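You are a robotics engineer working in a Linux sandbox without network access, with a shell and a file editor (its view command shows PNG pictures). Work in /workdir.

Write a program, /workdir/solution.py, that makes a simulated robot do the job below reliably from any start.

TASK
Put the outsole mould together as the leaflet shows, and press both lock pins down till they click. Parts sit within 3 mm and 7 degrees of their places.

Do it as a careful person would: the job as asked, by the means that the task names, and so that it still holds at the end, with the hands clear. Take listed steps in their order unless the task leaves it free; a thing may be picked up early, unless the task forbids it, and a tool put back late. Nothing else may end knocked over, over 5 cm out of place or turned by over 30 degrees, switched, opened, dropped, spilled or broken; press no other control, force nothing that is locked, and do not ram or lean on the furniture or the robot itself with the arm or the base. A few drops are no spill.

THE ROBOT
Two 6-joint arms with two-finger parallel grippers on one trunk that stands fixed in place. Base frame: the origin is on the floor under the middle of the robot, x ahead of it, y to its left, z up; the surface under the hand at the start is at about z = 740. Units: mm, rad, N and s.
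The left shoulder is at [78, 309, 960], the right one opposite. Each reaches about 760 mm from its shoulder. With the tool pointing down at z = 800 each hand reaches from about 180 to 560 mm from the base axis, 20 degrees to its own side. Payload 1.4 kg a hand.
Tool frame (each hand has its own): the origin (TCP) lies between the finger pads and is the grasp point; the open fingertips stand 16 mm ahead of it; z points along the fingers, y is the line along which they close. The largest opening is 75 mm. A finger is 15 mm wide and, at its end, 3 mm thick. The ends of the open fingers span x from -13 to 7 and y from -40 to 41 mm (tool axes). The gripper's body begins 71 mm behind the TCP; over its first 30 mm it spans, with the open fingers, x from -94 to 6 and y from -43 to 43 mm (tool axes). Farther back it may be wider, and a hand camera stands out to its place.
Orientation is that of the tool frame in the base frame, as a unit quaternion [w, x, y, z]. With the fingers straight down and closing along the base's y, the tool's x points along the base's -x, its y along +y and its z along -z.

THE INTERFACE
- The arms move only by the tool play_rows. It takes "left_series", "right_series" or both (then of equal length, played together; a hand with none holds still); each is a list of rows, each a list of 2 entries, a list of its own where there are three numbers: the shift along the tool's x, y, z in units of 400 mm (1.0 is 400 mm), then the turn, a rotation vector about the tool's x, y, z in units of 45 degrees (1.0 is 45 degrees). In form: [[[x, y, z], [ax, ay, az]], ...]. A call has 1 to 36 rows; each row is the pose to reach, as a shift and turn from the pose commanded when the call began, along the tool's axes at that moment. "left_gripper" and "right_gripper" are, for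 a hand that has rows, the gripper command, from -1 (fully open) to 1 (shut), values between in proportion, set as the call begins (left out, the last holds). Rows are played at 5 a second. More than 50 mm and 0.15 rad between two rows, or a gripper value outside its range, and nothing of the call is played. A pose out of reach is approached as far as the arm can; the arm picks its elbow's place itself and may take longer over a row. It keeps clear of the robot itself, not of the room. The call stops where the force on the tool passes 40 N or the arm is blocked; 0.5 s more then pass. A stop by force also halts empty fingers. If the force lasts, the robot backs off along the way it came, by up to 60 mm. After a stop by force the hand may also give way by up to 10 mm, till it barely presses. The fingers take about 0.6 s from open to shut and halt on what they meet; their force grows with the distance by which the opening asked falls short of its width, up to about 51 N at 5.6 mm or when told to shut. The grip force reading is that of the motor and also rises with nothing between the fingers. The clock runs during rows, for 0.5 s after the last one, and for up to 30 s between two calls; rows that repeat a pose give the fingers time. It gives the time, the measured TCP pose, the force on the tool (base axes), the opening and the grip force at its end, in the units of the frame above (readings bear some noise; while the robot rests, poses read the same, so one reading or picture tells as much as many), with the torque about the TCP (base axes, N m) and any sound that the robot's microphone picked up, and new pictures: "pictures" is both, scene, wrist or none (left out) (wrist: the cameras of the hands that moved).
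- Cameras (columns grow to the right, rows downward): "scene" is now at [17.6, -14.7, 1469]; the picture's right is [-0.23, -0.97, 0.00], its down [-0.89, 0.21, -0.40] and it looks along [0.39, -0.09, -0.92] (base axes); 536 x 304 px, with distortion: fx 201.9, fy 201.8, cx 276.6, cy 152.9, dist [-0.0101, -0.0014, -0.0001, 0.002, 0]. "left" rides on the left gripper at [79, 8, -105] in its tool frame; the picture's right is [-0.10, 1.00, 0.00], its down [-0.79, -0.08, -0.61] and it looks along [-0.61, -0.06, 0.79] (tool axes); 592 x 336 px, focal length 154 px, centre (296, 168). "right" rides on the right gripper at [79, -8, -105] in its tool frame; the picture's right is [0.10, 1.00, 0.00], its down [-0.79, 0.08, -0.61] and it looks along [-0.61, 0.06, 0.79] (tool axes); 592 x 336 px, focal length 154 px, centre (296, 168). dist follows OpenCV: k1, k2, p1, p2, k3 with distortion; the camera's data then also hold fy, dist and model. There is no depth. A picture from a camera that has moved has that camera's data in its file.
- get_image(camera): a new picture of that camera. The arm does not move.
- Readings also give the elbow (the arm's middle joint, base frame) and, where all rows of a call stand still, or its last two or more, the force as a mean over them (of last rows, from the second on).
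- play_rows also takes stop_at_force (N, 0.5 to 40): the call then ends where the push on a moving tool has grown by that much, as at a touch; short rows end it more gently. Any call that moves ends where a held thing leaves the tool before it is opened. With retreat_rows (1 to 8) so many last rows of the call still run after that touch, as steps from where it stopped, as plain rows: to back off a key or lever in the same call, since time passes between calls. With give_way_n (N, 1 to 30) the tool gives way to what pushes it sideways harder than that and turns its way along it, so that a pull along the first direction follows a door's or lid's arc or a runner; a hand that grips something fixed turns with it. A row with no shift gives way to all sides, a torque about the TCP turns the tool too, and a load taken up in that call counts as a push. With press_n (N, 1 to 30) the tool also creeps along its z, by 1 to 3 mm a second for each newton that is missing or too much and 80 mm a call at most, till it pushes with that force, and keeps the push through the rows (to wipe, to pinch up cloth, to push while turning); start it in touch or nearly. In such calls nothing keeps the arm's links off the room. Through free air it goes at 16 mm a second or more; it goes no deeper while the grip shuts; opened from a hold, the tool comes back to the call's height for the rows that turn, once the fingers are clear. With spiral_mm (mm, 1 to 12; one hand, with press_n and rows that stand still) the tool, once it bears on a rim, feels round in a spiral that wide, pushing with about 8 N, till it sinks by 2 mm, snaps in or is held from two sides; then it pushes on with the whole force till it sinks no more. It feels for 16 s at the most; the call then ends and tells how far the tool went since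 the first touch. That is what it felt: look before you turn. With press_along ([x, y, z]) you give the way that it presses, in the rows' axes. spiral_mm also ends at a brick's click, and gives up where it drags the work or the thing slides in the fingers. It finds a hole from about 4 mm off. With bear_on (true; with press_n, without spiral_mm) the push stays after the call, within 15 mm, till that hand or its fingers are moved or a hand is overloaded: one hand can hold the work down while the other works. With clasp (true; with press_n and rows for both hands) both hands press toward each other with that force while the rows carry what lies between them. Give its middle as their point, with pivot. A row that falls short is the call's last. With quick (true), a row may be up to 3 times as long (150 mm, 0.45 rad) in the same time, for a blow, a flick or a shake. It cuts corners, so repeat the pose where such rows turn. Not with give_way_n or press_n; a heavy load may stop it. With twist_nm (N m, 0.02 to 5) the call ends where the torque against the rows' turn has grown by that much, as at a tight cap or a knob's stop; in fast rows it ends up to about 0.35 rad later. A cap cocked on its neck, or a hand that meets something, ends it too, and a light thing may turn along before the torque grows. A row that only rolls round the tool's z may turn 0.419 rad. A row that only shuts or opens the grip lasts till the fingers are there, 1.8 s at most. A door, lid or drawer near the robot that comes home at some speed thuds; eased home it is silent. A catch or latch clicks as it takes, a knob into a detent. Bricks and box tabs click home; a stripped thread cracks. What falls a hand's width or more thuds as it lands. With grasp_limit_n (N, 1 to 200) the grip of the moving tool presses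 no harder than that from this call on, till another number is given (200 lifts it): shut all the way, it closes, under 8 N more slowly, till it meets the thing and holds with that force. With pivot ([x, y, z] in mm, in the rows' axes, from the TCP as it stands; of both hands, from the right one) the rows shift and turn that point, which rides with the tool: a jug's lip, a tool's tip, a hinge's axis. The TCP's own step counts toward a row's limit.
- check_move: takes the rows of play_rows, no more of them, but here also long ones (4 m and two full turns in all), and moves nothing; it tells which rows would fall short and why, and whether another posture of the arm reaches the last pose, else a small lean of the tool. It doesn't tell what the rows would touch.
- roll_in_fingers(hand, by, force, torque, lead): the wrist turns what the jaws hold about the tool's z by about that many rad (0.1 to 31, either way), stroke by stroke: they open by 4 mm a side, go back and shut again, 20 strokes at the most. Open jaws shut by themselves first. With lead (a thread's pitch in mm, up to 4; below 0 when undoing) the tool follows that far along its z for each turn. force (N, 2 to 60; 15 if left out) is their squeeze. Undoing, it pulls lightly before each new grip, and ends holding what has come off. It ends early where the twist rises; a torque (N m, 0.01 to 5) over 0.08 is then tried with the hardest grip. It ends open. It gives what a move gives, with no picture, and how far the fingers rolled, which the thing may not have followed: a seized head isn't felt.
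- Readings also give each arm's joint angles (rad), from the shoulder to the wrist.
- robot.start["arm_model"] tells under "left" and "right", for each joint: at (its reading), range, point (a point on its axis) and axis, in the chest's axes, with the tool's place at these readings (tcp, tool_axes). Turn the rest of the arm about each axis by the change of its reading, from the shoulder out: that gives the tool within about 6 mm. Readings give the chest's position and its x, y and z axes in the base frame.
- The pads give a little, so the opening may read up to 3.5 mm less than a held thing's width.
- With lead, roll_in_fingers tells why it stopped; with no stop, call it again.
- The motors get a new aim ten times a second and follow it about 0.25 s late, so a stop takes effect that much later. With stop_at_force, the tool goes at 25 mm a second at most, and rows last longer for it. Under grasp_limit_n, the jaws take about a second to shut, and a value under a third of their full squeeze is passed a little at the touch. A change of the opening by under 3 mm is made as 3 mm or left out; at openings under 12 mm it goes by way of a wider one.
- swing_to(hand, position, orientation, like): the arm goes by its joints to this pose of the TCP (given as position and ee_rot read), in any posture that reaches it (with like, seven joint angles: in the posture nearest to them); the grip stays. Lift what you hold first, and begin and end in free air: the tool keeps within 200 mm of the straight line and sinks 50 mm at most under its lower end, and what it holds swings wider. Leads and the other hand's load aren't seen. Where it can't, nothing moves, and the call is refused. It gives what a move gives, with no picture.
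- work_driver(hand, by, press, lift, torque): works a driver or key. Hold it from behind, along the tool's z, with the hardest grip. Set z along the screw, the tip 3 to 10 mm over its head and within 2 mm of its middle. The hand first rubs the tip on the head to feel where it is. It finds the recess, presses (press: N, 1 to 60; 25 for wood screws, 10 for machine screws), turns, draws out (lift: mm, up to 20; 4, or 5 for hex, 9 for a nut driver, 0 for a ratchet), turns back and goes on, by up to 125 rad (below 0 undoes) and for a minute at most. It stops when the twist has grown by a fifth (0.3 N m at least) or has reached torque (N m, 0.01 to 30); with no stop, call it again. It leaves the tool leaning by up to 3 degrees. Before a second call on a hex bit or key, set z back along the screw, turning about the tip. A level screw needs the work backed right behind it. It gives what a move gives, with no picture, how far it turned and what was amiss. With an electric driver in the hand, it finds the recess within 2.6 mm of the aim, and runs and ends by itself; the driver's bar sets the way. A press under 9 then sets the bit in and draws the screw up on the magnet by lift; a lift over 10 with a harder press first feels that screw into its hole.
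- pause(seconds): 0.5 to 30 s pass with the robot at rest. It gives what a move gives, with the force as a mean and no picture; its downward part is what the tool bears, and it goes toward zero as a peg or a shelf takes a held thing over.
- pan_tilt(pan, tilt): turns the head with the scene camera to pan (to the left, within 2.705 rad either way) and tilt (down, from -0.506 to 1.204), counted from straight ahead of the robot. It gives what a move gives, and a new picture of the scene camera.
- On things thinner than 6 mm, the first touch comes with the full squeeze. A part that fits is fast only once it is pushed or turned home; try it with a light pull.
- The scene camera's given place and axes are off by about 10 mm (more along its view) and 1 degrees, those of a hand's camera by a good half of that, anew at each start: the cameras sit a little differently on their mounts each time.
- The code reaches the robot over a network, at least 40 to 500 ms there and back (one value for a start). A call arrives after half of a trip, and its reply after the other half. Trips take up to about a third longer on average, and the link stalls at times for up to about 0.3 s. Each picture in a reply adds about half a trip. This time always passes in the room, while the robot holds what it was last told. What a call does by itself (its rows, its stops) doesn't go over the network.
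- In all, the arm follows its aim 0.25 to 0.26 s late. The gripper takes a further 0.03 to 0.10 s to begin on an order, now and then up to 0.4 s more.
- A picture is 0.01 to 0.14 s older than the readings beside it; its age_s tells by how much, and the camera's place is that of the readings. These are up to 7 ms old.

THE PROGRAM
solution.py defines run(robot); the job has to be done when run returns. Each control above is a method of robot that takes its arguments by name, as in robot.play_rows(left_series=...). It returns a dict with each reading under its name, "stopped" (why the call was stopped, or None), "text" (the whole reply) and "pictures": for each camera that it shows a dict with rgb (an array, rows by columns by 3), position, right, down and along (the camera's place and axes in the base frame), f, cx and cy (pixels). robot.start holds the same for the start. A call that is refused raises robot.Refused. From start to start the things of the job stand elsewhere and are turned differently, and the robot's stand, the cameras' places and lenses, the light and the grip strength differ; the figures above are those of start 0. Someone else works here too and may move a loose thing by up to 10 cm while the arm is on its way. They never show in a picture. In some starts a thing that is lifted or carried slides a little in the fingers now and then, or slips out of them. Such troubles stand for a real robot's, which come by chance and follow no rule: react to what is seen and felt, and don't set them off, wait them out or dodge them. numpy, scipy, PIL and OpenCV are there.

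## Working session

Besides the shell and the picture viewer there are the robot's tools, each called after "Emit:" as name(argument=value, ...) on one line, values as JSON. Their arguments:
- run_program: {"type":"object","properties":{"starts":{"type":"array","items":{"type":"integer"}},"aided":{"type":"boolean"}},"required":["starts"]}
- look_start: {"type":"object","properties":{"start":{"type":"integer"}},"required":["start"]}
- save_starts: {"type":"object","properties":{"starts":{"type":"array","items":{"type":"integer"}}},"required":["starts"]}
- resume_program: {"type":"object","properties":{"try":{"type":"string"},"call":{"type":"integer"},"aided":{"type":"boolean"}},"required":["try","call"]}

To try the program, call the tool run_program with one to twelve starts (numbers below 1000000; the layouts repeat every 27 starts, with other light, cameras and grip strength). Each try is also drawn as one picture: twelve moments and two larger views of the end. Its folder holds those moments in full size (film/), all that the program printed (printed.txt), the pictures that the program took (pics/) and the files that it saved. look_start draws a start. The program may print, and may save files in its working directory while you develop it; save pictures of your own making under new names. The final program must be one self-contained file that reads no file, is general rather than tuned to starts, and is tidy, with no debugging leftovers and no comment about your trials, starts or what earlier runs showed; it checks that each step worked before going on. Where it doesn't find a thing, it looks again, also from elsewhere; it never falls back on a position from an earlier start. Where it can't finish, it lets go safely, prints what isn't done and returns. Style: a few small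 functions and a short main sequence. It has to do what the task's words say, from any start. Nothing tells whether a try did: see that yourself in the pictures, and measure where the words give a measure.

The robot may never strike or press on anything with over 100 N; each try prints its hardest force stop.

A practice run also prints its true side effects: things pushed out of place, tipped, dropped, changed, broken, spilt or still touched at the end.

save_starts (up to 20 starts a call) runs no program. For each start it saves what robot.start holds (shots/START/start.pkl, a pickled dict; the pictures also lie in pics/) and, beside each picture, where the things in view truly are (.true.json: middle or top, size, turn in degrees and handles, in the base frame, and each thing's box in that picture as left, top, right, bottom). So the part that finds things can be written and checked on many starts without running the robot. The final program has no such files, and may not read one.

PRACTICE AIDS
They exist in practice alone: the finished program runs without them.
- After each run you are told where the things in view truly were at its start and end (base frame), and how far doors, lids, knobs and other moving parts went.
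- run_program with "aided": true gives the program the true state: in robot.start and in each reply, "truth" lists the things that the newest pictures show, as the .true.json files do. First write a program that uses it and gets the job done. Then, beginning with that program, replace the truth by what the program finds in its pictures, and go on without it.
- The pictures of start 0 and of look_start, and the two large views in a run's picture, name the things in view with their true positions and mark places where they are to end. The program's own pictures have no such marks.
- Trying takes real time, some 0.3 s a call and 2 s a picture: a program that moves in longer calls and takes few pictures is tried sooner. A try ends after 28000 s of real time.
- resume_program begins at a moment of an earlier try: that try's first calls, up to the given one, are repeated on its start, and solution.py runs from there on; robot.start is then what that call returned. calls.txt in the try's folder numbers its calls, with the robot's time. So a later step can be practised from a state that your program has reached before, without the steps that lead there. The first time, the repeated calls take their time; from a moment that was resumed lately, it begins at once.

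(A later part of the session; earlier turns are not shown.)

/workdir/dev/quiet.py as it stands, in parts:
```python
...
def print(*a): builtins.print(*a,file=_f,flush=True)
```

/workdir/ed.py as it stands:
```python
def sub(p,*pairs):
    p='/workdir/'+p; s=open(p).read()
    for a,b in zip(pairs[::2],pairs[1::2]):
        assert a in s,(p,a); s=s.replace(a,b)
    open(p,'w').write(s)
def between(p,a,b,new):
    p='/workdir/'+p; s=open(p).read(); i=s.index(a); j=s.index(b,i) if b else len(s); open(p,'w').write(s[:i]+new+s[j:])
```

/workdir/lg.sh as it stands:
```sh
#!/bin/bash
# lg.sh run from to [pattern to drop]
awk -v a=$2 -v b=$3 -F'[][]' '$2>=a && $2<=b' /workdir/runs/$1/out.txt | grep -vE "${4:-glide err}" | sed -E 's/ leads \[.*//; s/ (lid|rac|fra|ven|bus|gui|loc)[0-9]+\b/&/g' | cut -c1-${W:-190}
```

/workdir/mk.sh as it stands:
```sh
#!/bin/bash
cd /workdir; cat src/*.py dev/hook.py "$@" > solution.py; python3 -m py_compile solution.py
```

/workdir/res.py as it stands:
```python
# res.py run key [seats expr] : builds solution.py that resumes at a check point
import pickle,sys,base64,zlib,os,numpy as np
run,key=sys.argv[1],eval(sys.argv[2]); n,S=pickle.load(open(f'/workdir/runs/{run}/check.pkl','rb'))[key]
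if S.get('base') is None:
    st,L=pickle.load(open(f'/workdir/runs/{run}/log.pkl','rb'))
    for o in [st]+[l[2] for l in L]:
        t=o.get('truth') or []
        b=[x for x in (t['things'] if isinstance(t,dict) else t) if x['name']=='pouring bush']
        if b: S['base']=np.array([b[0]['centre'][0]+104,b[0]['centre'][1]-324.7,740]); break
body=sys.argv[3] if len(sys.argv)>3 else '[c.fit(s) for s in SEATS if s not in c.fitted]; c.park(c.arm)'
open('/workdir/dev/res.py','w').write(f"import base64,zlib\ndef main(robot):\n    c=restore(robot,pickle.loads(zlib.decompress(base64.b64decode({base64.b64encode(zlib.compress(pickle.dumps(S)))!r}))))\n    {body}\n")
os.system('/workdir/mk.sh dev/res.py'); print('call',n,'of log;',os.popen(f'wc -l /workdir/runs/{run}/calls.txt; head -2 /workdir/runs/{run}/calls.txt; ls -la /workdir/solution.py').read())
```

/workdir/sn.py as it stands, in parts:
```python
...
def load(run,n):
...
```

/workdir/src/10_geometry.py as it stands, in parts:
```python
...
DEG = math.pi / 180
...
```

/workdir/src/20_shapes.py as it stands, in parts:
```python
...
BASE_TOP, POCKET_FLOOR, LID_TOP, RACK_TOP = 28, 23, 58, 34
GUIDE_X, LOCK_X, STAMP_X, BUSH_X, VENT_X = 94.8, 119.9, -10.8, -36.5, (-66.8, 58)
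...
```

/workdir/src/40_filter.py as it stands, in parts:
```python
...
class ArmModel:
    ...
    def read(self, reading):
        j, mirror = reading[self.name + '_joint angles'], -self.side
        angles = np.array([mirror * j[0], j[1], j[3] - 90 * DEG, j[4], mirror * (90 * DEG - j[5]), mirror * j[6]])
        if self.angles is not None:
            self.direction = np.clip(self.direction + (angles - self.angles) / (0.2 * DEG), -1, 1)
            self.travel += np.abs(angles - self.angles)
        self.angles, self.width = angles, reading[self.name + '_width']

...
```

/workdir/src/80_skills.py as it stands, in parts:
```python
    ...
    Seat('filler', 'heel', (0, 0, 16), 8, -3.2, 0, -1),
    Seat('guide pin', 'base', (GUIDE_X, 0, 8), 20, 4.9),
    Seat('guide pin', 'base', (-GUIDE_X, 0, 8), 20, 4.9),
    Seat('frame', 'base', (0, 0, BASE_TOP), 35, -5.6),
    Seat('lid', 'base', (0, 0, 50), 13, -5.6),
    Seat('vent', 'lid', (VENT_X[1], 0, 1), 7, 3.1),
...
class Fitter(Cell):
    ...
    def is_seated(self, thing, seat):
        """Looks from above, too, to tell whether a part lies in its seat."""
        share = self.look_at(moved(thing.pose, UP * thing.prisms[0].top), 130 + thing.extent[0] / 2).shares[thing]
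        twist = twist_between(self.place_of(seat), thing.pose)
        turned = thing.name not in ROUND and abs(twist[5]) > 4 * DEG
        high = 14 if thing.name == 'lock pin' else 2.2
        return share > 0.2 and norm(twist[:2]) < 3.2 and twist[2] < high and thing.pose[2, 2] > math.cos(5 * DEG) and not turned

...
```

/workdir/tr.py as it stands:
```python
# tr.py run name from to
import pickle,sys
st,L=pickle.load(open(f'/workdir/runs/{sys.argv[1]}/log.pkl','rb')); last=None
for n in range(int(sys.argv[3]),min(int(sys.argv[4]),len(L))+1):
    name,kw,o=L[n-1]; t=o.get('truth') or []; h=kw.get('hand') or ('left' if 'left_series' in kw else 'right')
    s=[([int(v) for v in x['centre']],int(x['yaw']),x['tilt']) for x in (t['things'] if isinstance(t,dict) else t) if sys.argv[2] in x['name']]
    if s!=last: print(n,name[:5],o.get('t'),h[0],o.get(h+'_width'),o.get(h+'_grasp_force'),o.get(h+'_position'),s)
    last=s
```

View /workdir/v/a.png

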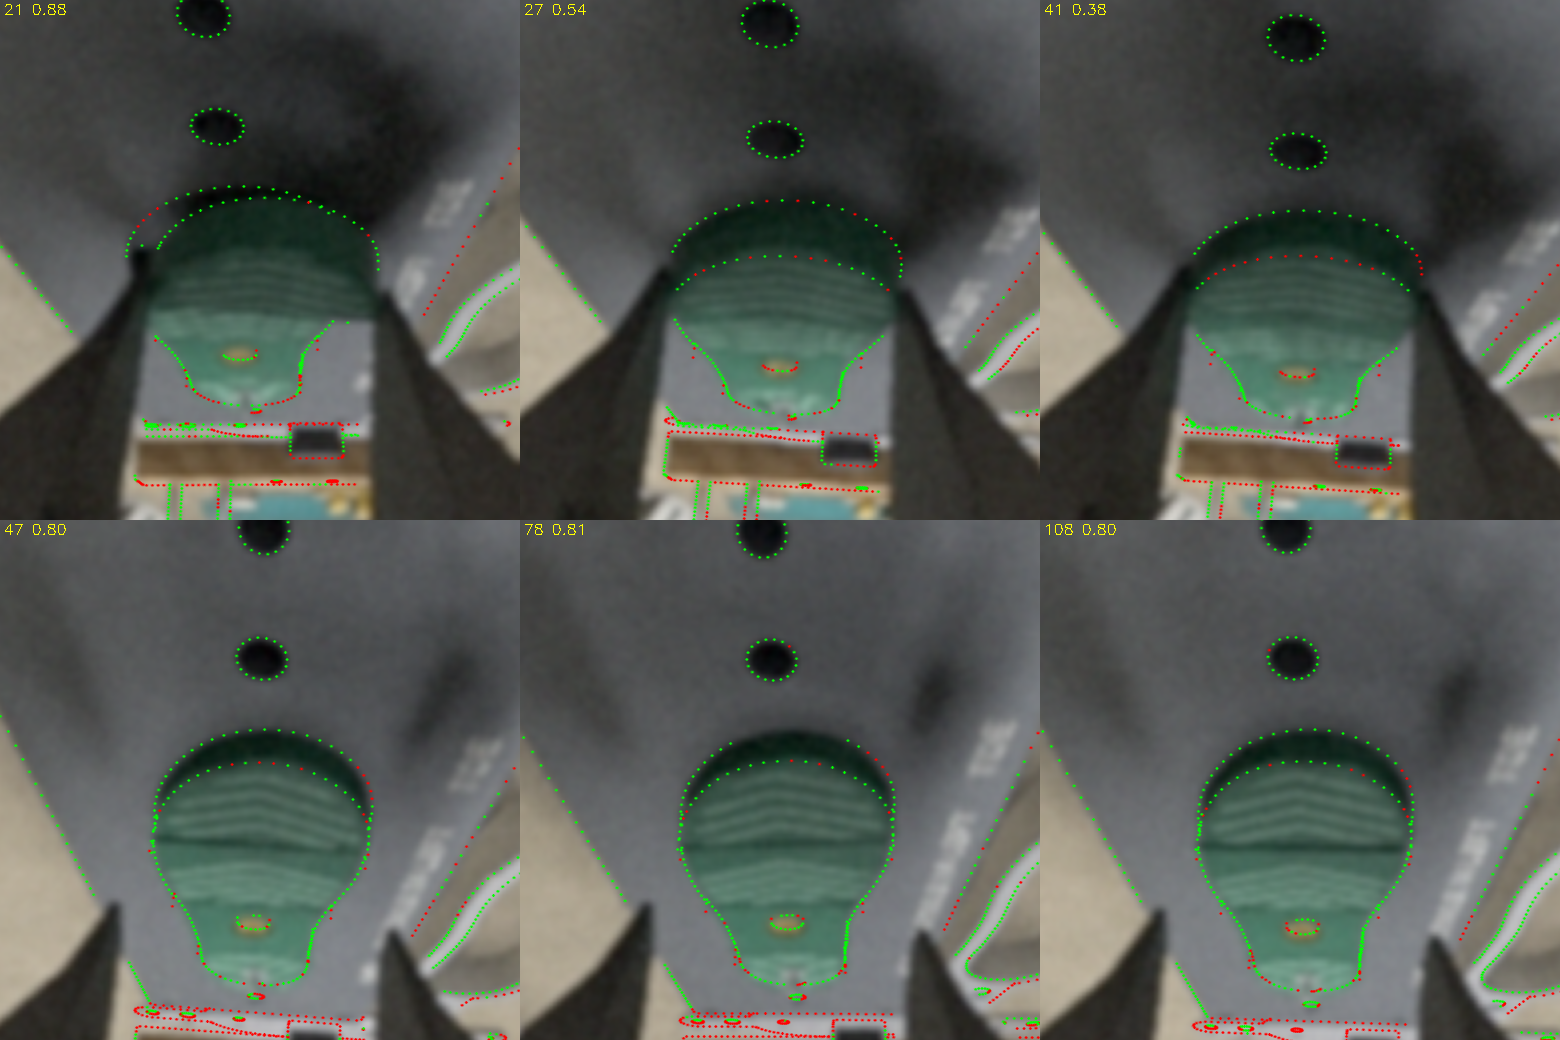

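```bash
cd /workdir && python3 - <<'E'
from ed import *
sub('src/80_skills.py',"abs(twist[5]) > 4 * DEG","abs(twist[5]) > 6 * DEG","math.cos(5 * DEG) and not turned","math.cos(6 * DEG) and not turned")
E
python3 res.py 024_start1 4
```

```text
call 176 of log; 558 /workdir/runs/024_start1/calls.txt
1 3.6 s play_rows
2 8.2 s play_rows
-rw-r--r-- 1 agent agent 363305 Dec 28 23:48 /workdir/solution.py
```

Emit:
resume_program(try="024_start1", call=176, aided=true)

```text
start 1: the program ran to its end; ended at 812 s after 253 calls; force stops 0; side effects: none; picture: runs/027_start1/film.png
truly, at the start (base frame, mm): heel tread plate middle [483.0, -522.0, 752.0], turned -163.0 degrees; arch tread plate middle [670.0, -346.0, 747.0], turned 153.0 degrees; ball tread plate middle [452.0, -317.0, 747.0], turned -70.0 degrees; toe tread plate middle [579.0, -387.0, 747.0], turned -141.0 degrees; heel filler middle [497.0, -438.0, 745.0], turned -67.0 degrees; mould frame middle [438.0, -57.0, 751.0], turned -97.0 degrees; mould lid middle [502.0, 147.0, 755.0], turned 0.0 degrees; guide pin middle [617.0, 235.0, 782.0], turned -90.0 degrees; air vent middle [403.0, 235.0, 776.0], turned -90.0 degrees; guide pin middle [577.0, 235.0, 782.0], turned -90.0 degrees; air vent middle [369.0, 235.0, 776.0], turned -90.0 degrees; pouring bush middle [443.0, 235.0, 779.0], turned -90.0 degrees; lock pin middle [342.0, 310.0, 750.0], turned 171.0 degrees; lock pin middle [418.0, 282.0, 750.0], turned -134.0 degrees
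truly, at the end (base frame, mm): heel tread plate middle [547.0, -37.0, 775.0], turned -88.0 degrees; arch tread plate middle [548.0, -81.0, 770.0], turned -90.0 degrees; ball tread plate middle [547.0, -116.0, 770.0], turned -90.0 degrees; toe tread plate middle [546.0, -149.0, 770.0], turned -90.0 degrees; size stamp middle [548.0, -81.0, 766.0], turned -124.0 degrees; heel filler middle [547.0, -36.0, 783.0], turned -24.0 degrees; mould frame middle [438.0, -57.0, 751.0], turned -97.0 degrees; mould lid middle [502.0, 147.0, 755.0], turned 0.0 degrees; guide pin middle [617.0, 235.0, 782.0], turned -90.0 degrees; air vent middle [403.0, 235.0, 776.0], turned -90.0 degrees; guide pin middle [547.0, -184.0, 780.0], turned -110.0 degrees; air vent middle [369.0, 235.0, 776.0], turned -90.0 degrees; pouring bush middle [443.0, 235.0, 779.0], turned -90.0 degrees; lock pin middle [342.0, 310.0, 750.0], turned 171.0 degrees; lock pin middle [418.0, 282.0, 750.0], turned -134.0 degrees; yellow sandal middle [427.0, 495.0, 760.0], turned -5.0 degrees
truly, parts that move: shoe box right lid wing turns from 90 (shut) to 0 (open) degrees: 0 at the start, 0 to 0 on the way, 0 at the end; shoe box lid flap turns from 90 (shut) to 0 (open) degrees: 0 at the start, 0 to 0 on the way, 0 at the end
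File "solution.py", line 1615, in fit
    raise Trouble(f'the {seat.name} is not in its place')
<run_path>.Trouble: the guide pin is not in its place
```

```bash
cd /workdir; grep -E "==|TROUBLE|SOUND|STOP" runs/027_start1/out.txt | cut -c1-190 | head -70
```

```text
[0] ===== 4 toe t 364.9
[2] == plan toe [300.6 34.6 -0. ] yaw -48.5 up [0. 0.] true err [2.6 2.1 -0. ] yaw -51 tilt 0 | r c10.5 w57 p30/30 y126/175 -> toe [59. -0. 23.] 1.2s
[12] == feel toe [0. 1.] 4 0 goal [58.8 -0. 23. ]
[24] == sunk True [1.6 -0.5 0.7] true err [1. -0.3 -0.3] yaw 2 tilt 0
[32] == seated True toe [59.8 -0.4 23.2] yaw -0.2 up [0.5 2.7] true err [0.5 0.1 0.3] yaw 2 tilt 0
[32] ===== done toe [58.8 -0. 23. ] yaw 0.0 up [0. -0.] true err [-0.6 0.2 -0. ] yaw 2 tilt 0
[32] ===== 5 filler t 422.4
[34] == plan filler [349.4 -49.7 -0. ] yaw -0.1 up [0. 0.] true err [1.1 0.3 -0. ] yaw 23 tilt 0 | r c4.8 w24 p30/30 y75/120 -> filler [-54. 0. 39.] 0.0s
[44] == feel filler [-0.5 0.9] -12 0 goal [-53.5 0.2 38.8]
[58] == sunk True [-1.1 -0.2 -0.2] true err [-1. 1. -0.4] yaw 66 tilt 2
[66] == seated True filler [-55.1 -0.2 38.4] yaw 119.5 up [-0.7 2.1] true err [-1.5 0. 0.4] yaw 66 tilt 0
[66] ===== done filler [-53.6 0.2 38.6] yaw -0.3 up [-0.1 -0.1] true err [0.1 0.2 0.6] yaw 66 tilt 0
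[66] ===== 6 guide pin t 480.5
[66] == plan guide pin [-326.4 29.6 14.1] yaw 89.8 up [-0.1 -0. ] true err [-1.8 -0.4 -0.4] yaw 0 tilt 0 | l c11.5 w10 p55/55 y60/45 -> guide pin [95. -0. 8.] 0.0s
[77] == feel guide pin [-0.7 -0.7] 8 0 goal [94.8 -0. 8. ]
[100] == sunk True [-1.6 0.5 4.6] true err [-0.8 0.5 0.1] yaw -14 tilt 1
[108] == seated False guide pin [93. 0.6 12.6] yaw 45.2 up [1.9 -0.1] true err [-0.3 0.5 0.1] yaw -14 tilt 0
[108] == plan guide pin [93. 0.6 12.6] yaw 45.2 up [1.9 -0.1] true err [-0.3 0.5 0.1] yaw -14 tilt 0 | r c2.8 w10 p21/20 y105/105 -> guide pin [95. -0. 8.] 0.0s
[118] == feel guide pin [0.3 -1. ] 12 0 goal [94.8 -0. 8. ]
[130] == sunk True [-0.4 0.8 4.3] true err [0.2 0.8 -0.2] yaw -15 tilt 1
[136] == seated False guide pin [94.2 1.1 11.8] yaw 104.7 up [-0.3 -1.4] true err [-0.3 0.4 -0.7] yaw -15 tilt 0
[136] == plan guide pin [94.2 1.1 11.8] yaw 104.7 up [-0.3 -1.4] true err [-0.3 0.4 -0.7] yaw -15 tilt 0 | r c2.8 w10 p21/20 y105/105 -> guide pin [95. -0. 8.] 0.0s
[146] == feel guide pin [0.2 -1. ] 12 0 goal [94.8 -0. 8. ]
[159] == sunk True [-0.6 1.4 4.1] true err [-0.1 0.3 -0.4] yaw -17 tilt 1
[165] == seated False guide pin [94.9 0.5 14.4] yaw 105.1 up [-2. -2.5] true err [-0.4 -0.6 1.9] yaw -17 tilt 0
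[165] == plan guide pin [94.9 0.5 14.4] yaw 105.1 up [-2. -2.5] true err [-0.4 -0.6 1.9] yaw -17 tilt 0 | r c2.8 w10 p22/20 y106/105 -> guide pin [95. -0. 8.] 0.0s
[177] == feel guide pin [0.2 -1. ] 12 0 goal [94.8 -0. 8. ]
[188] == sunk True [-0. -0.6 4.8] true err [0.3 -0.6 0.3] yaw -19 tilt 1
[194] == seated False guide pin [95.1 0.2 11.7] yaw 104.6 up [-1.1 -0.4] true err [0.3 0. -0.8] yaw -18 tilt 0
[194] == plan guide pin [95.1 0.2 11.7] yaw 104.6 up [-1.1 -0.4] true err [0.3 0. -0.8] yaw -18 tilt 0 | r c2.8 w10 p20/20 y105/105 -> guide pin [95. -0. 8.] 0.0s
[204] == feel guide pin [0.2 -1. ] 12 0 goal [94.8 -0. 8. ]
[216] == sunk True [-0.1 0.2 3.8] true err [0.4 0.2 -0.7] yaw -19 tilt 1
[222] == seated False guide pin [93.9 0.1 11.8] yaw 104.8 up [-0.1 -0.4] true err [-0.4 -0.1 -0.7] yaw -19 tilt 0
[222] == plan guide pin [93.9 0.1 11.8] yaw 104.8 up [-0.1 -0.4] true err [-0.4 -0.1 -0.7] yaw -19 tilt 0 | r c2.8 w10 p20/20 y105/105 -> guide pin [95. -0. 8.] 0.0s
[233] == feel guide pin [0.2 -1. ] 12 0 goal [94.8 -0. 8. ]
[236] == slid [-1.5 0. -0.9] [-0.1 -1. -0.2] guide pin [90.7 7.5 43.9] up [3.1 -12.2] yaw 105.6 err [-0.2 0.7 0.8]
[247] == sunk True [-0.5 0.6 4.7] true err [0.1 0.5 0.2] yaw -20 tilt 1
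[253] == seated False guide pin [95. 0.7 12.2] yaw 104.8 up [-0.9 -2. ] true err [0.2 -0.2 -0.4] yaw -20 tilt 0
[253] TROUBLE the guide pin is not in its place
 CHECK[SEATS.index(seat)]=(len(LOG),state(s)); dbg('=====',SEATS.index(seat),seat.name,'t',TAP[0].last['t']); old(s,seat); dbg('===== done',show(s.fitted[seat]))
```

```bash
cd /workdir; python3 - <<'E'
import pickle,glob,collections
for f in sorted(glob.glob('/workdir/runs/*/log.pkl'))[:24]:
    try: st,L=pickle.load(open(f,'rb'))
    except Exception as e: continue
    C=collections.Counter()
    for l in L:
        o=l[2] if len(l)>2 else l[-1]
        t=o.get('truth') or [] if isinstance(o,dict) else []
        for x in (t['things'] if isinstance(t,dict) else t):
            if x['name']=='guide pin' and x['centre'][2]<782: C[x['centre'][2]]+=1
    if C: print(f,sorted(C.items()))
E
```

```text
(no output)
```

```bash
cd /workdir && ./lg.sh 027_start1 66 136; ls start0/pics; cat start0/pics/000_scene.json | head -30; python3 -c "
import json;d=json.load(open('/workdir/shots/0/pics/000_scene.true.json'));print(d.keys());[print(x) for x in d['things'][:30]]" | cut -c1-250
```

```text
[66] look r [-62. 13. 93.] inn [-0.2 -0.7 -0.9] bas84 lid67 rac61 fra77 sta54 arc59 hee50 bal83 toe60 fil88 q3 -0.2 | 
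[66] == seated True filler [-55.1 -0.2 38.4] yaw 119.5 up [-0.7 2.1] true err [-1.5 0. 0.4] yaw 66 tilt 0
[66] ===== done filler [-53.6 0.2 38.6] yaw -0.3 up [-0.1 -0.1] true err [0.1 0.2 0.6] yaw 66 tilt 0
[66] ===== 6 guide pin t 480.5
[66] == plan guide pin [-326.4 29.6 14.1] yaw 89.8 up [-0.1 -0. ] true err [-1.8 -0.4 -0.4] yaw 0 tilt 0 | l c11.5 w10 p55/55 y60/45 -> guide pin [95. -0. 8.] 0.0s
[69] look l [-331. 24. 101.] inn [-0.6 -1.2 -0.4] bas69 lid70 rac82 gui94 gui88 fra77 q3 0.4 | 
[71] look l [-330. 24. 83.] inn [0.3 0.4 0.6] bas70 lid65 rac91 gui85 gui92 fra70 q3 0.4 | 
[73] look l [-330. 23. 65.] inn [0.2 -0.4 -0.5] bas68 lid16 rac87 gui83 gui100 fra69 q3 0.4 | 
[74]  grip 0 moved [0.6 -0. -0.2] w 8.7 T [-329.4 23.2 64.7]
[75] look l [-330. 24. 65.] inn [-0.8 0.3 0.2] bas71 lid18 rac86 gui89 gui100 fra69 q3 0.4 | guide pin [-326.7 29.6 14.5] up [0. -0.2] yaw 59.8 err [-1.9 -0.4 -0. ]
[77] look l [-330. 24. 92.] inn [0. -0.3 -0.4] bas72 lid67 rac87 gui91 gui92 fra75 q3 0.4 | guide pin [-326.4 30.3 41.6] up [-0. 0.1] yaw 59.8 err [-1.7 -0.7 1.1]
[77] == feel guide pin [-0.7 -0.7] 8 0 goal [94.8 -0. 8. ]
[79] look l [92. -8. 106.] inn [1.1 -2.1 -0.7] bas78 gui56 arc89 bal73 toe57 q3 -0.5 | guide pin [102.1 1.5 56.8] up [-5.6 -5.8] yaw 44.4 err [0.2 -0.3 0.1]
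[82] look l [90. -7. 87.] inn [0.1 0.1 -0.9] bas70 gui71 sta53 arc58 bal73 toe65 q3 -0.5 | guide pin [99.6 2.9 37.8] up [-5.3 -5.5] yaw 44.9 err [-0.2 0.3 0. ]
[86] look l [88. -4. 80.] inn [-1.6 1.4 0. ] bas65 gui77 sta34 arc76 bal44 toe64 q3 -0.4 | guide pin [98.3 6.4 30.9] up [-6. -5.8] yaw 45.2 err [-0.9 0.6 0.2]
[91] look l [89. -4. 79.] inn [-0.1 -0.3 -0.5] bas65 gui73 sta44 arc79 bal54 toe59 q3 -0.5 | guide pin [99.2 6.4 30.2] up [-6. -6.] yaw 45.1 err [-0.9 0.6 0.4]
[92]  urge lag [0.5 0.3 -5.3] [0.3 0.1 0.1] F [5.3 6.5 1.4] guide pin [93.1 -1.6 21.5] up [-5.8 -6.2] yaw 45.1 err [-2. -1.6 -2.3]
[93]  urge lag [-1.7 -1.1 -11.1] [-0.5 0.7 0.1] F [-3.2 -2.5 2.3] guide pin [92.5 -1.5 11.8] up [0.7 0.5] yaw 45.1 err [-1.5 -1.2 -2.7]
[94]  urge lag [-1.8 -0.9 2.7] [-0.4 0.7 0.2] F [-3. -2.7 7.3] guide pin [92.4 -1.3 8.6] up [0.7 0.4] yaw 45.2 err [-2.5 -1.1 -3.9]
[95]  urge lag [-1.7 -0.5 3. ] [-0.3 0.4 0.2] F [-1.1 -1.4 10.7] guide pin [92.7 -0.7 9. ] up [0.4 0.3] yaw 45.2 err [-2.3 -0.6 -3.5]
[96]  urge lag [-1.7 -0.9 2.7] [-0.4 0.5 0.1] F [-10.6 -11. 9.2] guide pin [92.7 -1.2 8.6] up [0.5 0.4] yaw 45.1 err [-2.4 -1. -3.9]
[97]  urge lag [-1.2 -1. 3.4] [-0.4 0.4 0.1] F [-1.5 -2. 7.9] guide pin [93.3 -1.3 9.3] up [0.4 0.4] yaw 45.1 err [-1.8 -1.1 -3.2]
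[98]  urge lag [-1. -0.9 3. ] [-0.4 0.6 0.2] F [-7.6 -8.5 7.2] guide pin [93.3 -1.3 9.2] up [0.6 0.4] yaw 45.2 err [-0.7 -1. -3.3]
[100] look l [89. -4. 63.] inn [-0.2 0.9 1.2] bas62 gui88 fra70 sta33 arc79 bal73 toe58 q3 -0.7 | guide pin [93.2 0.5 12.6] up [0.5 0.1] yaw 45.2 err [-0.8 0.5 0.1]
[100] == sunk True [-1.6 0.5 4.6] true err [-0.8 0.5 0.1] yaw -14 tilt 1
[101]  grip 16.7 moved [-0.3 0.3 0. ] w 16.7 T [88.5 -4. 62.8]
[104] look l [90. -4. 92.] inn [0.6 -0.7 -0.1] bas67 gui85 sta52 arc61 bal79 toe59 q3 -0.7 | 
[108] look r [91. 25. 108.] inn [1.1 0.4 0.4] bas79 lid52 rac63 gui53 fra67 sta92 arc68 hee62 bal67 toe72 fil59 q3 -0.2 | 
[108] == seated False guide pin [93. 0.6 12.6] yaw 45.2 up [1.9 -0.1] true err [-0.3 0.5 0.1] yaw -14 tilt 0
[108] == plan guide pin [93. 0.6 12.6] yaw 45.2 up [1.9 -0.1] true err [-0.3 0.5 0.1] yaw -14 tilt 0 | r c2.8 w10 p21/20 y105/105 -> guide pin [95. -0. 8.] 0.0s
[110] look r [93. -3. 103.] inn [-0.2 0.1 0.2] bas83 lid65 rac66 gui56 fra81 sta92 arc74 hee65 bal66 toe71 fil58 q3 -0.3 | 
[112] look r [96. -3. 83.] inn [0. -0.1 -0. ] bas81 lid55 rac60 gui47 fra79 sta100 arc70 hee60 bal67 toe66 fil58 q3 -0.3 | 
[114] look r [95. -2. 68.] inn [-0.3 0.5 0.6] bas80 lid46 rac58 gui68 fra73 sta92 arc75 hee64 bal72 toe71 fil52 q3 -0.2 | 
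[115]  grip 0 moved [0.2 -0.1 -0.5] w 8.7 T [95.4 -2.3 67.2]
[116] look r [96. -2. 67.] inn [0.5 0. -0.1] bas80 lid46 rac59 gui66 fra72 sta100 arc70 hee71 bal74 toe67 fil50 q3 -0.2 | guide pin [94. 1. 12.1] up [1.1 -0.8] yaw 105.3 err [0.3 0.7 -0.4]
[118] look r [97. -5. 93.] inn [0.3 -0.8 -1. ] bas82 lid60 rac62 gui78 fra79 sta95 arc70 hee67 bal71 toe73 fil60 q3 -0.3 | guide pin [95. -1.8 37.5] up [1. -0.2] yaw 105.1 err [0.2 0.1 0. ]
[118] == feel guide pin [0.3 -1. ] 12 0 goal [94.8 -0. 8. ]
[121] look r [97. -8. 94.] inn [-0.6 -0.3 0.4] bas80 lid45 rac56 gui99 fra77 sta100 arc73 hee54 bal73 toe73 fil52 q3 0.1 | guide pin [92.9 5.1 41.2] up [3.1 -11. ] yaw 104.8 err [0.1 0.8 0.1
[124] look r [97. -7. 84.] inn [0.2 -0.4 -0.6] bas77 lid38 rac54 gui89 fra76 sta92 arc80 hee61 bal68 toe58 fil49 q3 0.1 | guide pin [93. 6.5 30.7] up [3. -11.4] yaw 105.1 err [0.1 1. -0.4]
[125]  urge lag [-0.7 1.5 -5.4] [0.3 0.1 0.1] F [-1.4 4. -0.3] guide pin [94.9 -1.2 21.7] up [3.2 -11.8] yaw 105.1 err [0.1 -1.8 -2.4]
[126]  urge lag [-0. -0.4 -10.7] [-0.4 0.2 0.1] F [2.3 -5.4 1.1] guide pin [94.6 -0.9 12.3] up [0.2 0.4] yaw 105.1 err [0.4 -0.6 -1.2]
[127]  urge lag [0.2 0.1 5. ] [-0.4 0.1 0.1] F [0.3 1.5 7.4] guide pin [94.9 -0.3 11. ] up [0.1 0.4] yaw 105.1 err [0.6 -0.1 -1.5]
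[128]  urge lag [0.1 -0.1 2.7] [-0.2 0.4 -0.3] F [-0.7 2.7 7.9] guide pin [94.6 -0.3 10.7] up [0.4 0.2] yaw 104.7 err [0.4 -0.2 -1.8]
[130] look r [96. -2. 67.] inn [-0.3 1. 0.9] bas81 lid47 rac60 gui67 fra77 sta92 arc72 hee68 bal79 toe69 fil52 q3 -0.3 | guide pin [94.4 0.8 12.3] up [0.2 -0.1] yaw 104.7 err [0.2 0.8 -0.2]
[130] == sunk True [-0.4 0.8 4.3] true err [0.2 0.8 -0.2] yaw -15 tilt 1
[131]  grip 16.7 moved [0. 0. 0.] w 16.7 T [95.5 -1.8 67.1]
[134] look r [96. -3. 97.] inn [-0.1 -0.5 -0.3] bas84 lid65 rac66 gui61 fra80 sta92 arc68 hee68 bal69 toe69 fil67 q3 -0.3 | 
[136] look r [96. -4. 133.] inn [-0. 0.1 -0.3] bas78 lid66 rac93 gui65 sta73 arc57 hee54 bal65 toe76 fil61 q3 -0.1 | 
[136] == seated False guide pin [94.2 1.1 11.8] yaw 104.7 up [-0.3 -1.4] true err [-0.3 0.4 -0.7] yaw -15 tilt 0
[136] == plan guide pin [94.2 1.1 11.8] yaw 104.7 up [-0.3 -1.4] true err [-0.3 0.4 -0.7] yaw -15 tilt 0 | r c2.8 w10 p21/20 y105/105 -> guide pin [95. -0. 8.] 0.0s
000_left.json
000_left.png
000_right.json
000_right.png
000_scene.json
000_scene.png
{"position": [17.6, -14.7, 1469.0], "right": [-0.2252, -0.9743, 0.0], "down": [-0.8915, 0.206, -0.4034], "along": [0.3931, -0.0908, -0.915], "f": 201.9, "cx": 276.6, "cy": 152.9, "fy": 201.8, "dist": [-0.0101, -0.0014, -0.0001, 0.002, 0], "model": "radial", "age_s": 0.082}dict_keys(['time_s', 'things'])
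{'name': 'heel tread plate', 'centre': [619.0, -313.0, 752.0], 'size': [45.0, 44.0, 24.0], 'yaw': -77.0, 'tilt': 0, 'foot_top_z': [740.0, 764.0]}
{'name': 'arch tread plate', 'centre': [495.0, -296.0, 747.0], 'size': [37.0, 50.0, 14.0], 'yaw': 5.0, 'tilt': 0, 'foot_top_z': [740.0, 754.0], 'box': [312, 107, 320, 117]}
{'name': 'ball tread plate', 'centre': [365.0, -392.0, 747.0], 'size': [34.0, 59.0, 14.0], 'yaw': -114.0, 'tilt': 0, 'foot_top_z': [740.0, 754.0], 'box': [341, 126, 350, 140]}
{'name': 'toe tread plate', 'centre': [539.0, -408.0, 747.0], 'size': [33.0, 58.0, 14.0], 'yaw': -25.0, 'tilt': 0, 'foot_top_z': [740.0, 754.0]}
{'name': 'heel filler', 'centre': [350.0, -244.0, 745.0], 'size': [24.0, 24.0, 10.0], 'yaw': -94.0, 'tilt': 0, 'foot_top_z': [740.0, 750.0], 'box': [309, 141, 315, 147]}
{'name': 'mould frame', 'centre': [404.0, -57.0, 751.0], 'size': [264.0, 75.0, 22.0], 'yaw': -77.0, 'tilt': 0, 'foot_top_z': [740.0, 762.0], 'box': [233, 126, 293, 158]}
{'name': 'mould lid', 'centre': [491.0, 147.0, 755.0], 'size': [264.0, 75.0, 30.0], 'yaw': 2.0, 'tilt': 0, 'foot_top_z': [740.0, 770.0], 'box': [202, 110, 221, 164]}
{'name': 'guide pin', 'centre': [617.0, 235.0, 782.0], 'size': [10.0, 10.0, 56.0], 'yaw': -90.0, 'tilt': 0, 'foot_top_z': [754.0, 810.0]}
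{'name': 'air vent', 'centre': [403.0, 235.0, 776.0], 'size': [13.0, 13.0, 20.0], 'yaw': -90.0, 'tilt': 0, 'foot_top_z': [767.0, 786.0]}
{'name': 'guide pin', 'centre': [577.0, 235.0, 782.0], 'size': [10.0, 10.0, 56.0], 'yaw': -90.0, 'tilt': 0, 'foot_top_z': [754.0, 810.0]}
{'name': 'air vent', 'centre': [369.0, 235.0, 776.0], 'size': [13.0, 13.0, 20.0], 'yaw': -90.0, 'tilt': 0, 'foot_top_z': [767.0, 786.0]}
{'name': 'pouring bush', 'centre': [443.0, 235.0, 779.0], 'size': [24.0, 24.0, 26.0], 'yaw': -90.0, 'tilt': 0, 'foot_top_z': [767.0, 792.0], 'box': [183, 142, 191, 149]}
{'name': 'lock pin', 'centre': [763.0, 113.0, 750.0], 'size': [20.0, 20.0, 60.0], 'yaw': -56.0, 'tilt': 90, 'foot_top_z': [738.0, 762.0], 'box': [207, 80, 217, 88]}
{'name': 'lock pin', 'centre': [678.0, 110.0, 750.0], 'size': [20.0, 20.0, 60.0], 'yaw': -117.0, 'tilt': 90, 'foot_top_z': [736.0, 764.0], 'box': [212, 92, 220, 104]}
{'name': 'yellow sandal', 'centre': [427.0, 495.0, 760.0], 'size': [122.0, 48.0, 39.0], 'yaw': -5.0, 'tilt': 0, 'foot_top_z': [740.0, 779.0], 'box': [113, 153, 133, 183]}
{'name': 'shoe box right lid wing', 'centre': [381.0, 673.0, 741.0], 'handles': [[367.0, 662.0, 741.0]], 'moves': 'turns', 'axis': [0.0, 1.0, 0.0], 'pivot': [400.0, 676.0, 741.0], 'now': 0.0, 'shut_open': [90.0, 0.0], 'box': [57, 181, 95, 197]}
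```

View /workdir/runs/027_start1/film.png

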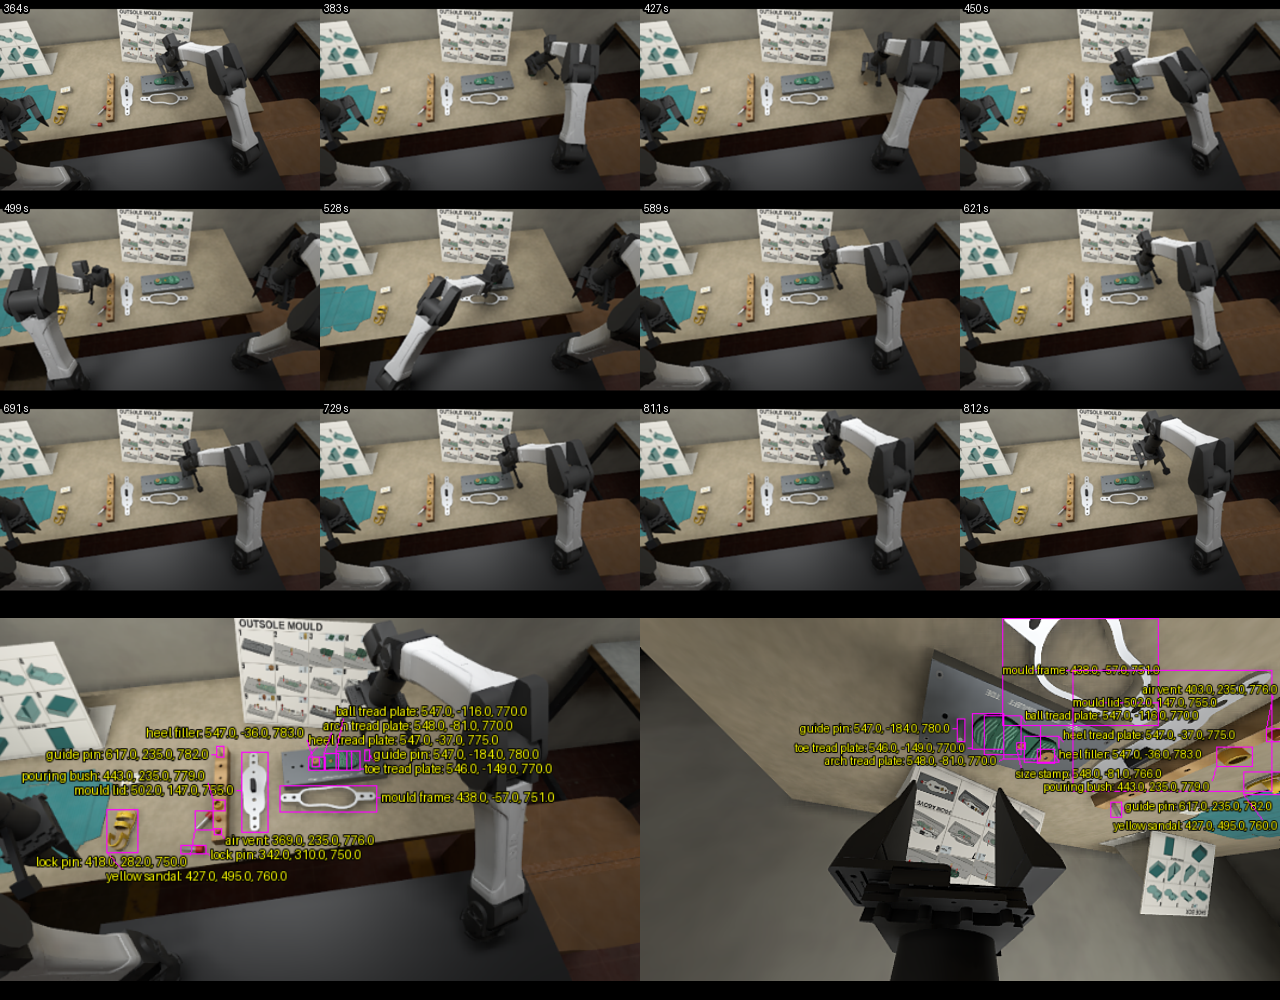

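```bash
cd /workdir && wc -l runs/027_start1/calls.txt; sed -n '1,2p;176,178p' runs/027_start1/calls.txt; python3 - <<'E'
from ed import *
sub('src/80_skills.py',"(GUIDE_X, 0, 8), 20, 4.9","(GUIDE_X, 0, 12), 16, 4.9","(-GUIDE_X, 0, 8), 20, 4.9","(-GUIDE_X, 0, 12), 16, 4.9","(0, 0, BASE_TOP), 35, -5.6","(0, 0, BASE_TOP), 40, -5.6","(0, 0, 50), 13, -5.6","(0, 0, 50), 18, -5.6")
E
python3 res.py 027_start1 6 "c.fit(SEATS[6]); p=c.fitted[SEATS[6]]; c.press(p); p.pose=c.place_of(SEATS[6]); c.doubt(p,IN_SEAT,afresh=True); [c.fit(s) for s in SEATS if s not in c.fitted]; c.park(c.arm)"
```

```text
429 runs/027_start1/calls.txt
1 3.6 s play_rows
2 8.2 s play_rows
176 364.9 s play_rows
177 369.0 s play_rows
178 369.8 s play_rows
call 66 of log; 429 /workdir/runs/027_start1/calls.txt
1 3.6 s play_rows
2 8.2 s play_rows
-rw-r--r-- 1 agent agent 363375 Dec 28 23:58 /workdir/solution.py
```

```bash
cd /workdir && python3 - <<'E'
s=open('res.py').read()
i=s.index("os.system('/workdir/mk.sh")
s=s[:i]+"""os.system('/workdir/mk.sh dev/res.py'); L=pickle.load(open(f'/workdir/runs/{run}/log.pkl','rb'))[1]
print('resume',run,'at call',len(open(f'/workdir/runs/{run}/calls.txt').readlines())-len(L)+n)
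"""
open('res.py','w').write(s)
E
python3 res.py 027_start1 6 "c.fit(SEATS[6]); p=c.fitted[SEATS[6]]; c.press(p); p.pose=c.place_of(SEATS[6]); c.doubt(p,IN_SEAT,afresh=True); [c.fit(s) for s in SEATS if s not in c.fitted]; c.park(c.arm)"
```

```text
resume 027_start1 at call 242
```

Emit:
resume_program(try="027_start1", call=242, aided=true)

```text
start 1: the program ran to its end; ended at 579 s after 53 calls; force stops 0; side effects: none; picture: runs/028_start1/film.png
truly, at the start (base frame, mm): heel tread plate middle [483.0, -522.0, 752.0], turned -163.0 degrees; arch tread plate middle [670.0, -346.0, 747.0], turned 153.0 degrees; ball tread plate middle [452.0, -317.0, 747.0], turned -70.0 degrees; toe tread plate middle [579.0, -387.0, 747.0], turned -141.0 degrees; heel filler middle [497.0, -438.0, 745.0], turned -67.0 degrees; mould frame middle [438.0, -57.0, 751.0], turned -97.0 degrees; mould lid middle [502.0, 147.0, 755.0], turned 0.0 degrees; guide pin middle [617.0, 235.0, 782.0], turned -90.0 degrees; air vent middle [403.0, 235.0, 776.0], turned -90.0 degrees; guide pin middle [577.0, 235.0, 782.0], turned -90.0 degrees; air vent middle [369.0, 235.0, 776.0], turned -90.0 degrees; pouring bush middle [443.0, 235.0, 779.0], turned -90.0 degrees; lock pin middle [342.0, 310.0, 750.0], turned 171.0 degrees; lock pin middle [418.0, 282.0, 750.0], turned -134.0 degrees
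truly, at the end (base frame, mm): heel tread plate middle [547.0, -37.0, 775.0], turned -88.0 degrees; arch tread plate middle [548.0, -81.0, 770.0], turned -90.0 degrees; ball tread plate middle [547.0, -116.0, 770.0], turned -90.0 degrees; toe tread plate middle [546.0, -149.0, 770.0], turned -90.0 degrees; size stamp middle [548.0, -81.0, 766.0], turned -124.0 degrees; heel filler middle [547.0, -36.0, 783.0], turned -24.0 degrees; mould frame middle [438.0, -57.0, 751.0], turned -97.0 degrees; mould lid middle [502.0, 147.0, 755.0], turned 0.0 degrees; guide pin middle [617.0, 235.0, 782.0], turned -90.0 degrees; guide pin middle [548.0, -184.0, 780.0], turned -105.0 degrees; air vent middle [369.0, 235.0, 776.0], turned -90.0 degrees; pouring bush middle [443.0, 235.0, 779.0], turned -90.0 degrees; lock pin middle [342.0, 310.0, 750.0], turned 171.0 degrees; lock pin middle [418.0, 282.0, 750.0], turned -134.0 degrees; mould leaflet middle [808.0, -54.0, 873.0], turned -103.0 degrees; yellow sandal middle [427.0, 495.0, 760.0], turned -5.0 degrees
truly, parts that move: shoe box right lid wing turns from 90 (shut) to 0 (open) degrees: 0 at the start, 0 to 0 on the way, 0 at the end; shoe box lid flap turns from 90 (shut) to 0 (open) degrees: 0 at the start, 0 to 0 on the way, 0 at the end
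the right arm was stopped: stopped in row 5 (right hand): the arm was blocked (hand on something outside); the commanded pose is now the measured one
```

```bash
cd /workdir; ./lg.sh 028_start1 34 60 XX; python3 tr.py 028_start1 "guide pin" 36 53; python3 - <<'E'
import pickle
st,L=pickle.load(open('/workdir/runs/028_start1/log.pkl','rb'))
for l in L[-3:]: print(l[0],l[2]['text'][:900]); print()
E
```

```text
[34] look l [89. -5. 92.] inn [0.6 -0.4 0.5] bas68 gui79 sta47 arc67 bal77 toe57 q3 -0.7 | 
[38] look r [90. 24. 108.] inn [1.4 0.7 0.2] bas77 lid53 rac61 gui45 fra67 sta97 arc73 hee54 bal64 toe69 fil59 q3 -0.2 | 
[38] == seated True guide pin [93.5 0.3 12.6] yaw 45.0 up [1. -0.2] true err [-0.3 0.3 0.1] yaw -15 tilt 0
[38] ===== done guide pin [94.8 -0. 12. ] yaw -0.0 up [0. -0.] true err [0.5 -0. -0.5] yaw -15 tilt 0
[38] == press guide pin [94.8 -0. 12. ] yaw -0.0 up [0. -0.] true err [0.5 -0. -0.5] yaw -15 tilt 0
[41] look r [95. -0. 109.] inn [-0.4 -0.5 -0.2] bas78 lid69 rac67 gui54 fra80 sta86 arc72 hee62 bal67 toe67 fil69 q3 -0.4 | 
[42]  glide err [0.1 -0.7 0.7] [-0.2 0.2 -0.1] F [0. 0. 0.7] T [94.7 0.3 90.1]
[43] look r [94. 0. 91.] inn [-0.6 0.1 0.4] bas81 lid62 rac64 gui40 fra78 sta97 arc69 hee71 bal73 toe66 fil60 q3 -0.3 | 
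[44]  urge lag [-1. 1.3 2.3] [0.4 0.1 -0. ] F [1.2 -5.5 6.2] T [93.5 2.2 86.7]
[45]  urge lag [-0.6 0.7 1.7] [0.3 0.1 -0. ] F [-1.6 4.5 11. ] T [93.9 1.7 86.1]
[46]  urge lag [-0.2 -0.2 -0.3] [0.1 0. -0.1] F [0.4 0.2 14.9] T [94.3 0.7 84.1]
[47]  urge lag [-0.3 -0.6 -0.9] [-0.2 0. -0. ] F [0.1 -1.2 15.7] T [94.2 0.3 83.5]
[48]  urge lag [0.3 -4.1 -2. ] [-0.7 -0. -0. ] F [-0.3 0.3 18.4] T [94.8 -3.1 82.4]
[49]  urge lag [0.1 -3.4 -4.1] [-1. -0.1 -0. ] F [1.3 -3.6 23.5] T [94.6 -2.4 80.3]
[50]  urge lag [0.7 -4.4 -5.6] [-0.9 -0.1 0.1] F [-0.4 2. 24.2] T [95.2 -3.5 78.8]
[51]  urge lag [1.5 -8.8 -9.7] [-2.3 -0.4 0.1] F [-1.1 2.3 25.8] T [96. -7.8 74.7]
[52] STOPPED stopped in row 5 (right hand): the arm was blocked (hand on something outside); the commanded pose is now the measured one
[53] TROUBLE the right arm was stopped: stopped in row 5 (right hand): the arm was blocked (hand on something outside); the commanded pose is now the measured one
[53]  ~^^^^^^^^^^^^^^
36 play_ 549.0 l 16.7 0.0 [261.9, 436.9, 967.8] [([617, 235, 782], -90, 0), ([547, -184, 780], -105, 0)]
44 play_ 565.1 r 0.0 44.5 [550.5, -180.1, 824.9] [([617, 235, 782], -90, 0), ([548, -184, 780], -105, 2)]
48 play_ 571.4 r 0.0 44.1 [546.0, -183.2, 821.7] [([617, 235, 782], -90, 0), ([546, -184, 780], -105, 1)]
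49 play_ 573.0 r 0.0 44.7 [546.3, -183.1, 818.5] [([617, 235, 782], -90, 0), ([548, -184, 780], -105, 2)]
51 play_ 576.2 r 0.0 44.7 [541.1, -184.2, 813.2] [([617, 235, 782], -90, 0), ([546, -184, 780], -105, 1)]
52 play_ 578.1 r 0.0 44.5 [551.1, -181.2, 825.2] [([617, 235, 782], -90, 0), ([548, -184, 780], -105, 2)]
53 swing 578.9 r 0.0 44.8 [551.6, -181.3, 826.6] [([617, 235, 782], -90, 0), ([548, -184, 780], -105, 3)]
play_rows t: 576.2
left_position: [260.7, 436.8, 967.6]
left_ee_rot: [0.035, -0.295, 0.955, 0.012]
left_wrist_force: [2.4, 1.2, 0.9]
left_torque: [0.02, -0.02, 0.04]
left_width: 16.7
left_grasp_force: 0.1
left_joint angles: [-0.597, -0.01, 0.0, 1.874, 1.204, 1.573, 0.002]
left_elbow: [74.0, 310.1, 1224.0]
right_position: [541.1, -184.2, 813.2]
right_ee_rot: [0.158, -0.124, 0.979, 0.022]
right_wrist_force: [2.3, 1.1, 25.8]
right_torque: [0.0, -0.16, -0.03]
right_width: 0.0
right_grasp_force: 44.7
right_joint angles: [0.236, 0.864, 0.0, 1.253, 0.705, 1.564, -0.016]
right_elbow: [275.1, -248.9, 1130.8]
right joints allow a turn about the tool's z of: [2.094, -2.094]
chest position: [-0.4, 0.2, 959.9]
chest axes: [[1.0, 0.0, 0.0005], [0.0, 1.0, -0.0002], [-0.0005, 0.0002, 1.0]]
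head pan, tilt: [-0.134, 1.049]

play_rows t: 578.1
left_position: [261.0, 436.5, 967.5]
left_ee_rot: [0.035, -0.295, 0.955, 0.012]
left_wrist_force: [-0.6, -1.0, -0.6]
left_torque: [0.01, 0.0, -0.02]
left_width: 16.7
left_grasp_force: 0.1
left_joint angles: [-0.597, -0.009, 0.0, 1.874, 1.203, 1.573, 0.002]
left_elbow: [75.1, 310.1, 1223.9]
right_position: [551.1, -181.2, 825.2]
right_ee_rot: [0.182, -0.123, 0.975, 0.024]
right_wrist_force: [-1.2, -0.1, 6.2]
right_torque: [-0.05, 0.0, -0.04]
right_width: 0.0
right_grasp_force: 44.5
right_joint angles: [0.236, 0.846, 0.0, 1.246, 0.682, 1.564, -0.014]
right_elbow: [272.1, -248.8, 1135.1]
right joints allow a turn about the tool's z of: [2.094, -2.094]
chest position: [-0.1, 0.1, 959.9]
chest axes: [[1.0, 0.0, 0.0001], [0.0, 1.0, 0.0], [-0.0001, 0.0, 1.0]]
head pan, tilt: [-0.134, 1.049]
stops so far: 1
stopped in row 5 (right hand): the arm was blocked (hand on something outside); 

swing_to t: 578.9
left_position: [261.0, 436.5, 967.5]
left_ee_rot: [0.035, -0.295, 0.955, 0.012]
left_wrist_force: [0.2, 0.2, -0.2]
left_torque: [0.01, -0.02, 0.01]
left_width: 16.7
left_grasp_force: 0.1
left_joint angles: [-0.597, -0.009, 0.0, 1.874, 1.203, 1.573, 0.002]
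left_elbow: [75.1, 310.1, 1223.9]
right_position: [551.6, -181.3, 826.6]
right_ee_rot: [0.183, -0.123, 0.975, 0.024]
right_wrist_force: [-2.4, -1.6, -0.3]
right_torque: [0.0, 0.01, 0.02]
right_width: 0.0
right_grasp_force: 44.8
right_joint angles: [0.236, 0.845, 0.0, 1.244, 0.684, 1.564, -0.014]
right_elbow: [270.9, -249.0, 1135.0]
chest position: [-0.0, 0.1, 959.9]
chest axes: [[1.0, 0.0, 0.0], [0.0, 1.0, 0.0], [0.0, 0.0, 1.0]]
head pan, tilt: [-0.134, 1.049]
stops so far: 1
```

```bash
cd /workdir && python3 res.py 028_start1 "('press',7)"
```

```text
resume 028_start1 at call 280
```

Emit:
resume_program(try="028_start1", call=280, aided=true)

```text
start 1: the program ran to its end; ended at 3557 s after 1219 calls; force stops 0; side effects: none; picture: runs/029_start1/film.png
truly, at the start (base frame, mm): heel tread plate middle [483.0, -522.0, 752.0], turned -163.0 degrees; arch tread plate middle [670.0, -346.0, 747.0], turned 153.0 degrees; ball tread plate middle [452.0, -317.0, 747.0], turned -70.0 degrees; toe tread plate middle [579.0, -387.0, 747.0], turned -141.0 degrees; heel filler middle [497.0, -438.0, 745.0], turned -67.0 degrees; mould frame middle [438.0, -57.0, 751.0], turned -97.0 degrees; mould lid middle [502.0, 147.0, 755.0], turned 0.0 degrees; guide pin middle [617.0, 235.0, 782.0], turned -90.0 degrees; air vent middle [403.0, 235.0, 776.0], turned -90.0 degrees; guide pin middle [577.0, 235.0, 782.0], turned -90.0 degrees; air vent middle [369.0, 235.0, 776.0], turned -90.0 degrees; pouring bush middle [443.0, 235.0, 779.0], turned -90.0 degrees; lock pin middle [342.0, 310.0, 750.0], turned 171.0 degrees; lock pin middle [418.0, 282.0, 750.0], turned -134.0 degrees
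truly, at the end (base frame, mm): mould frame middle [546.0, -90.0, 779.0], turned -90.0 degrees; mould lid middle [546.0, -90.0, 805.0], turned -91.0 degrees; guide pin middle [547.0, 4.0, 780.0], turned -123.0 degrees; air vent middle [442.0, -145.0, 747.0], turned -105.0 degrees; guide pin middle [546.0, -184.0, 780.0], turned -102.0 degrees; air vent middle [558.0, -23.0, 805.0], turned -89.0 degrees; pouring bush middle [546.0, -54.0, 803.0], turned -104.0 degrees; lock pin middle [339.0, -42.0, 748.0], turned -73.0 degrees; lock pin middle [566.0, -207.0, 794.0], turned 8.0 degrees
truly, parts that move: shoe box right lid wing turns from 90 (shut) to 0 (open) degrees: 0 at the start, 0 to 0 on the way, 0 at the end; shoe box lid flap turns from 90 (shut) to 0 (open) degrees: 0 at the start, 0 to 0 on the way, 0 at the end
 File "solution.py", line 1615, in fit
    raise Trouble(f'the {seat.name} is not in its place')
<run_path>.Trouble: the lock pin is not in its place
```

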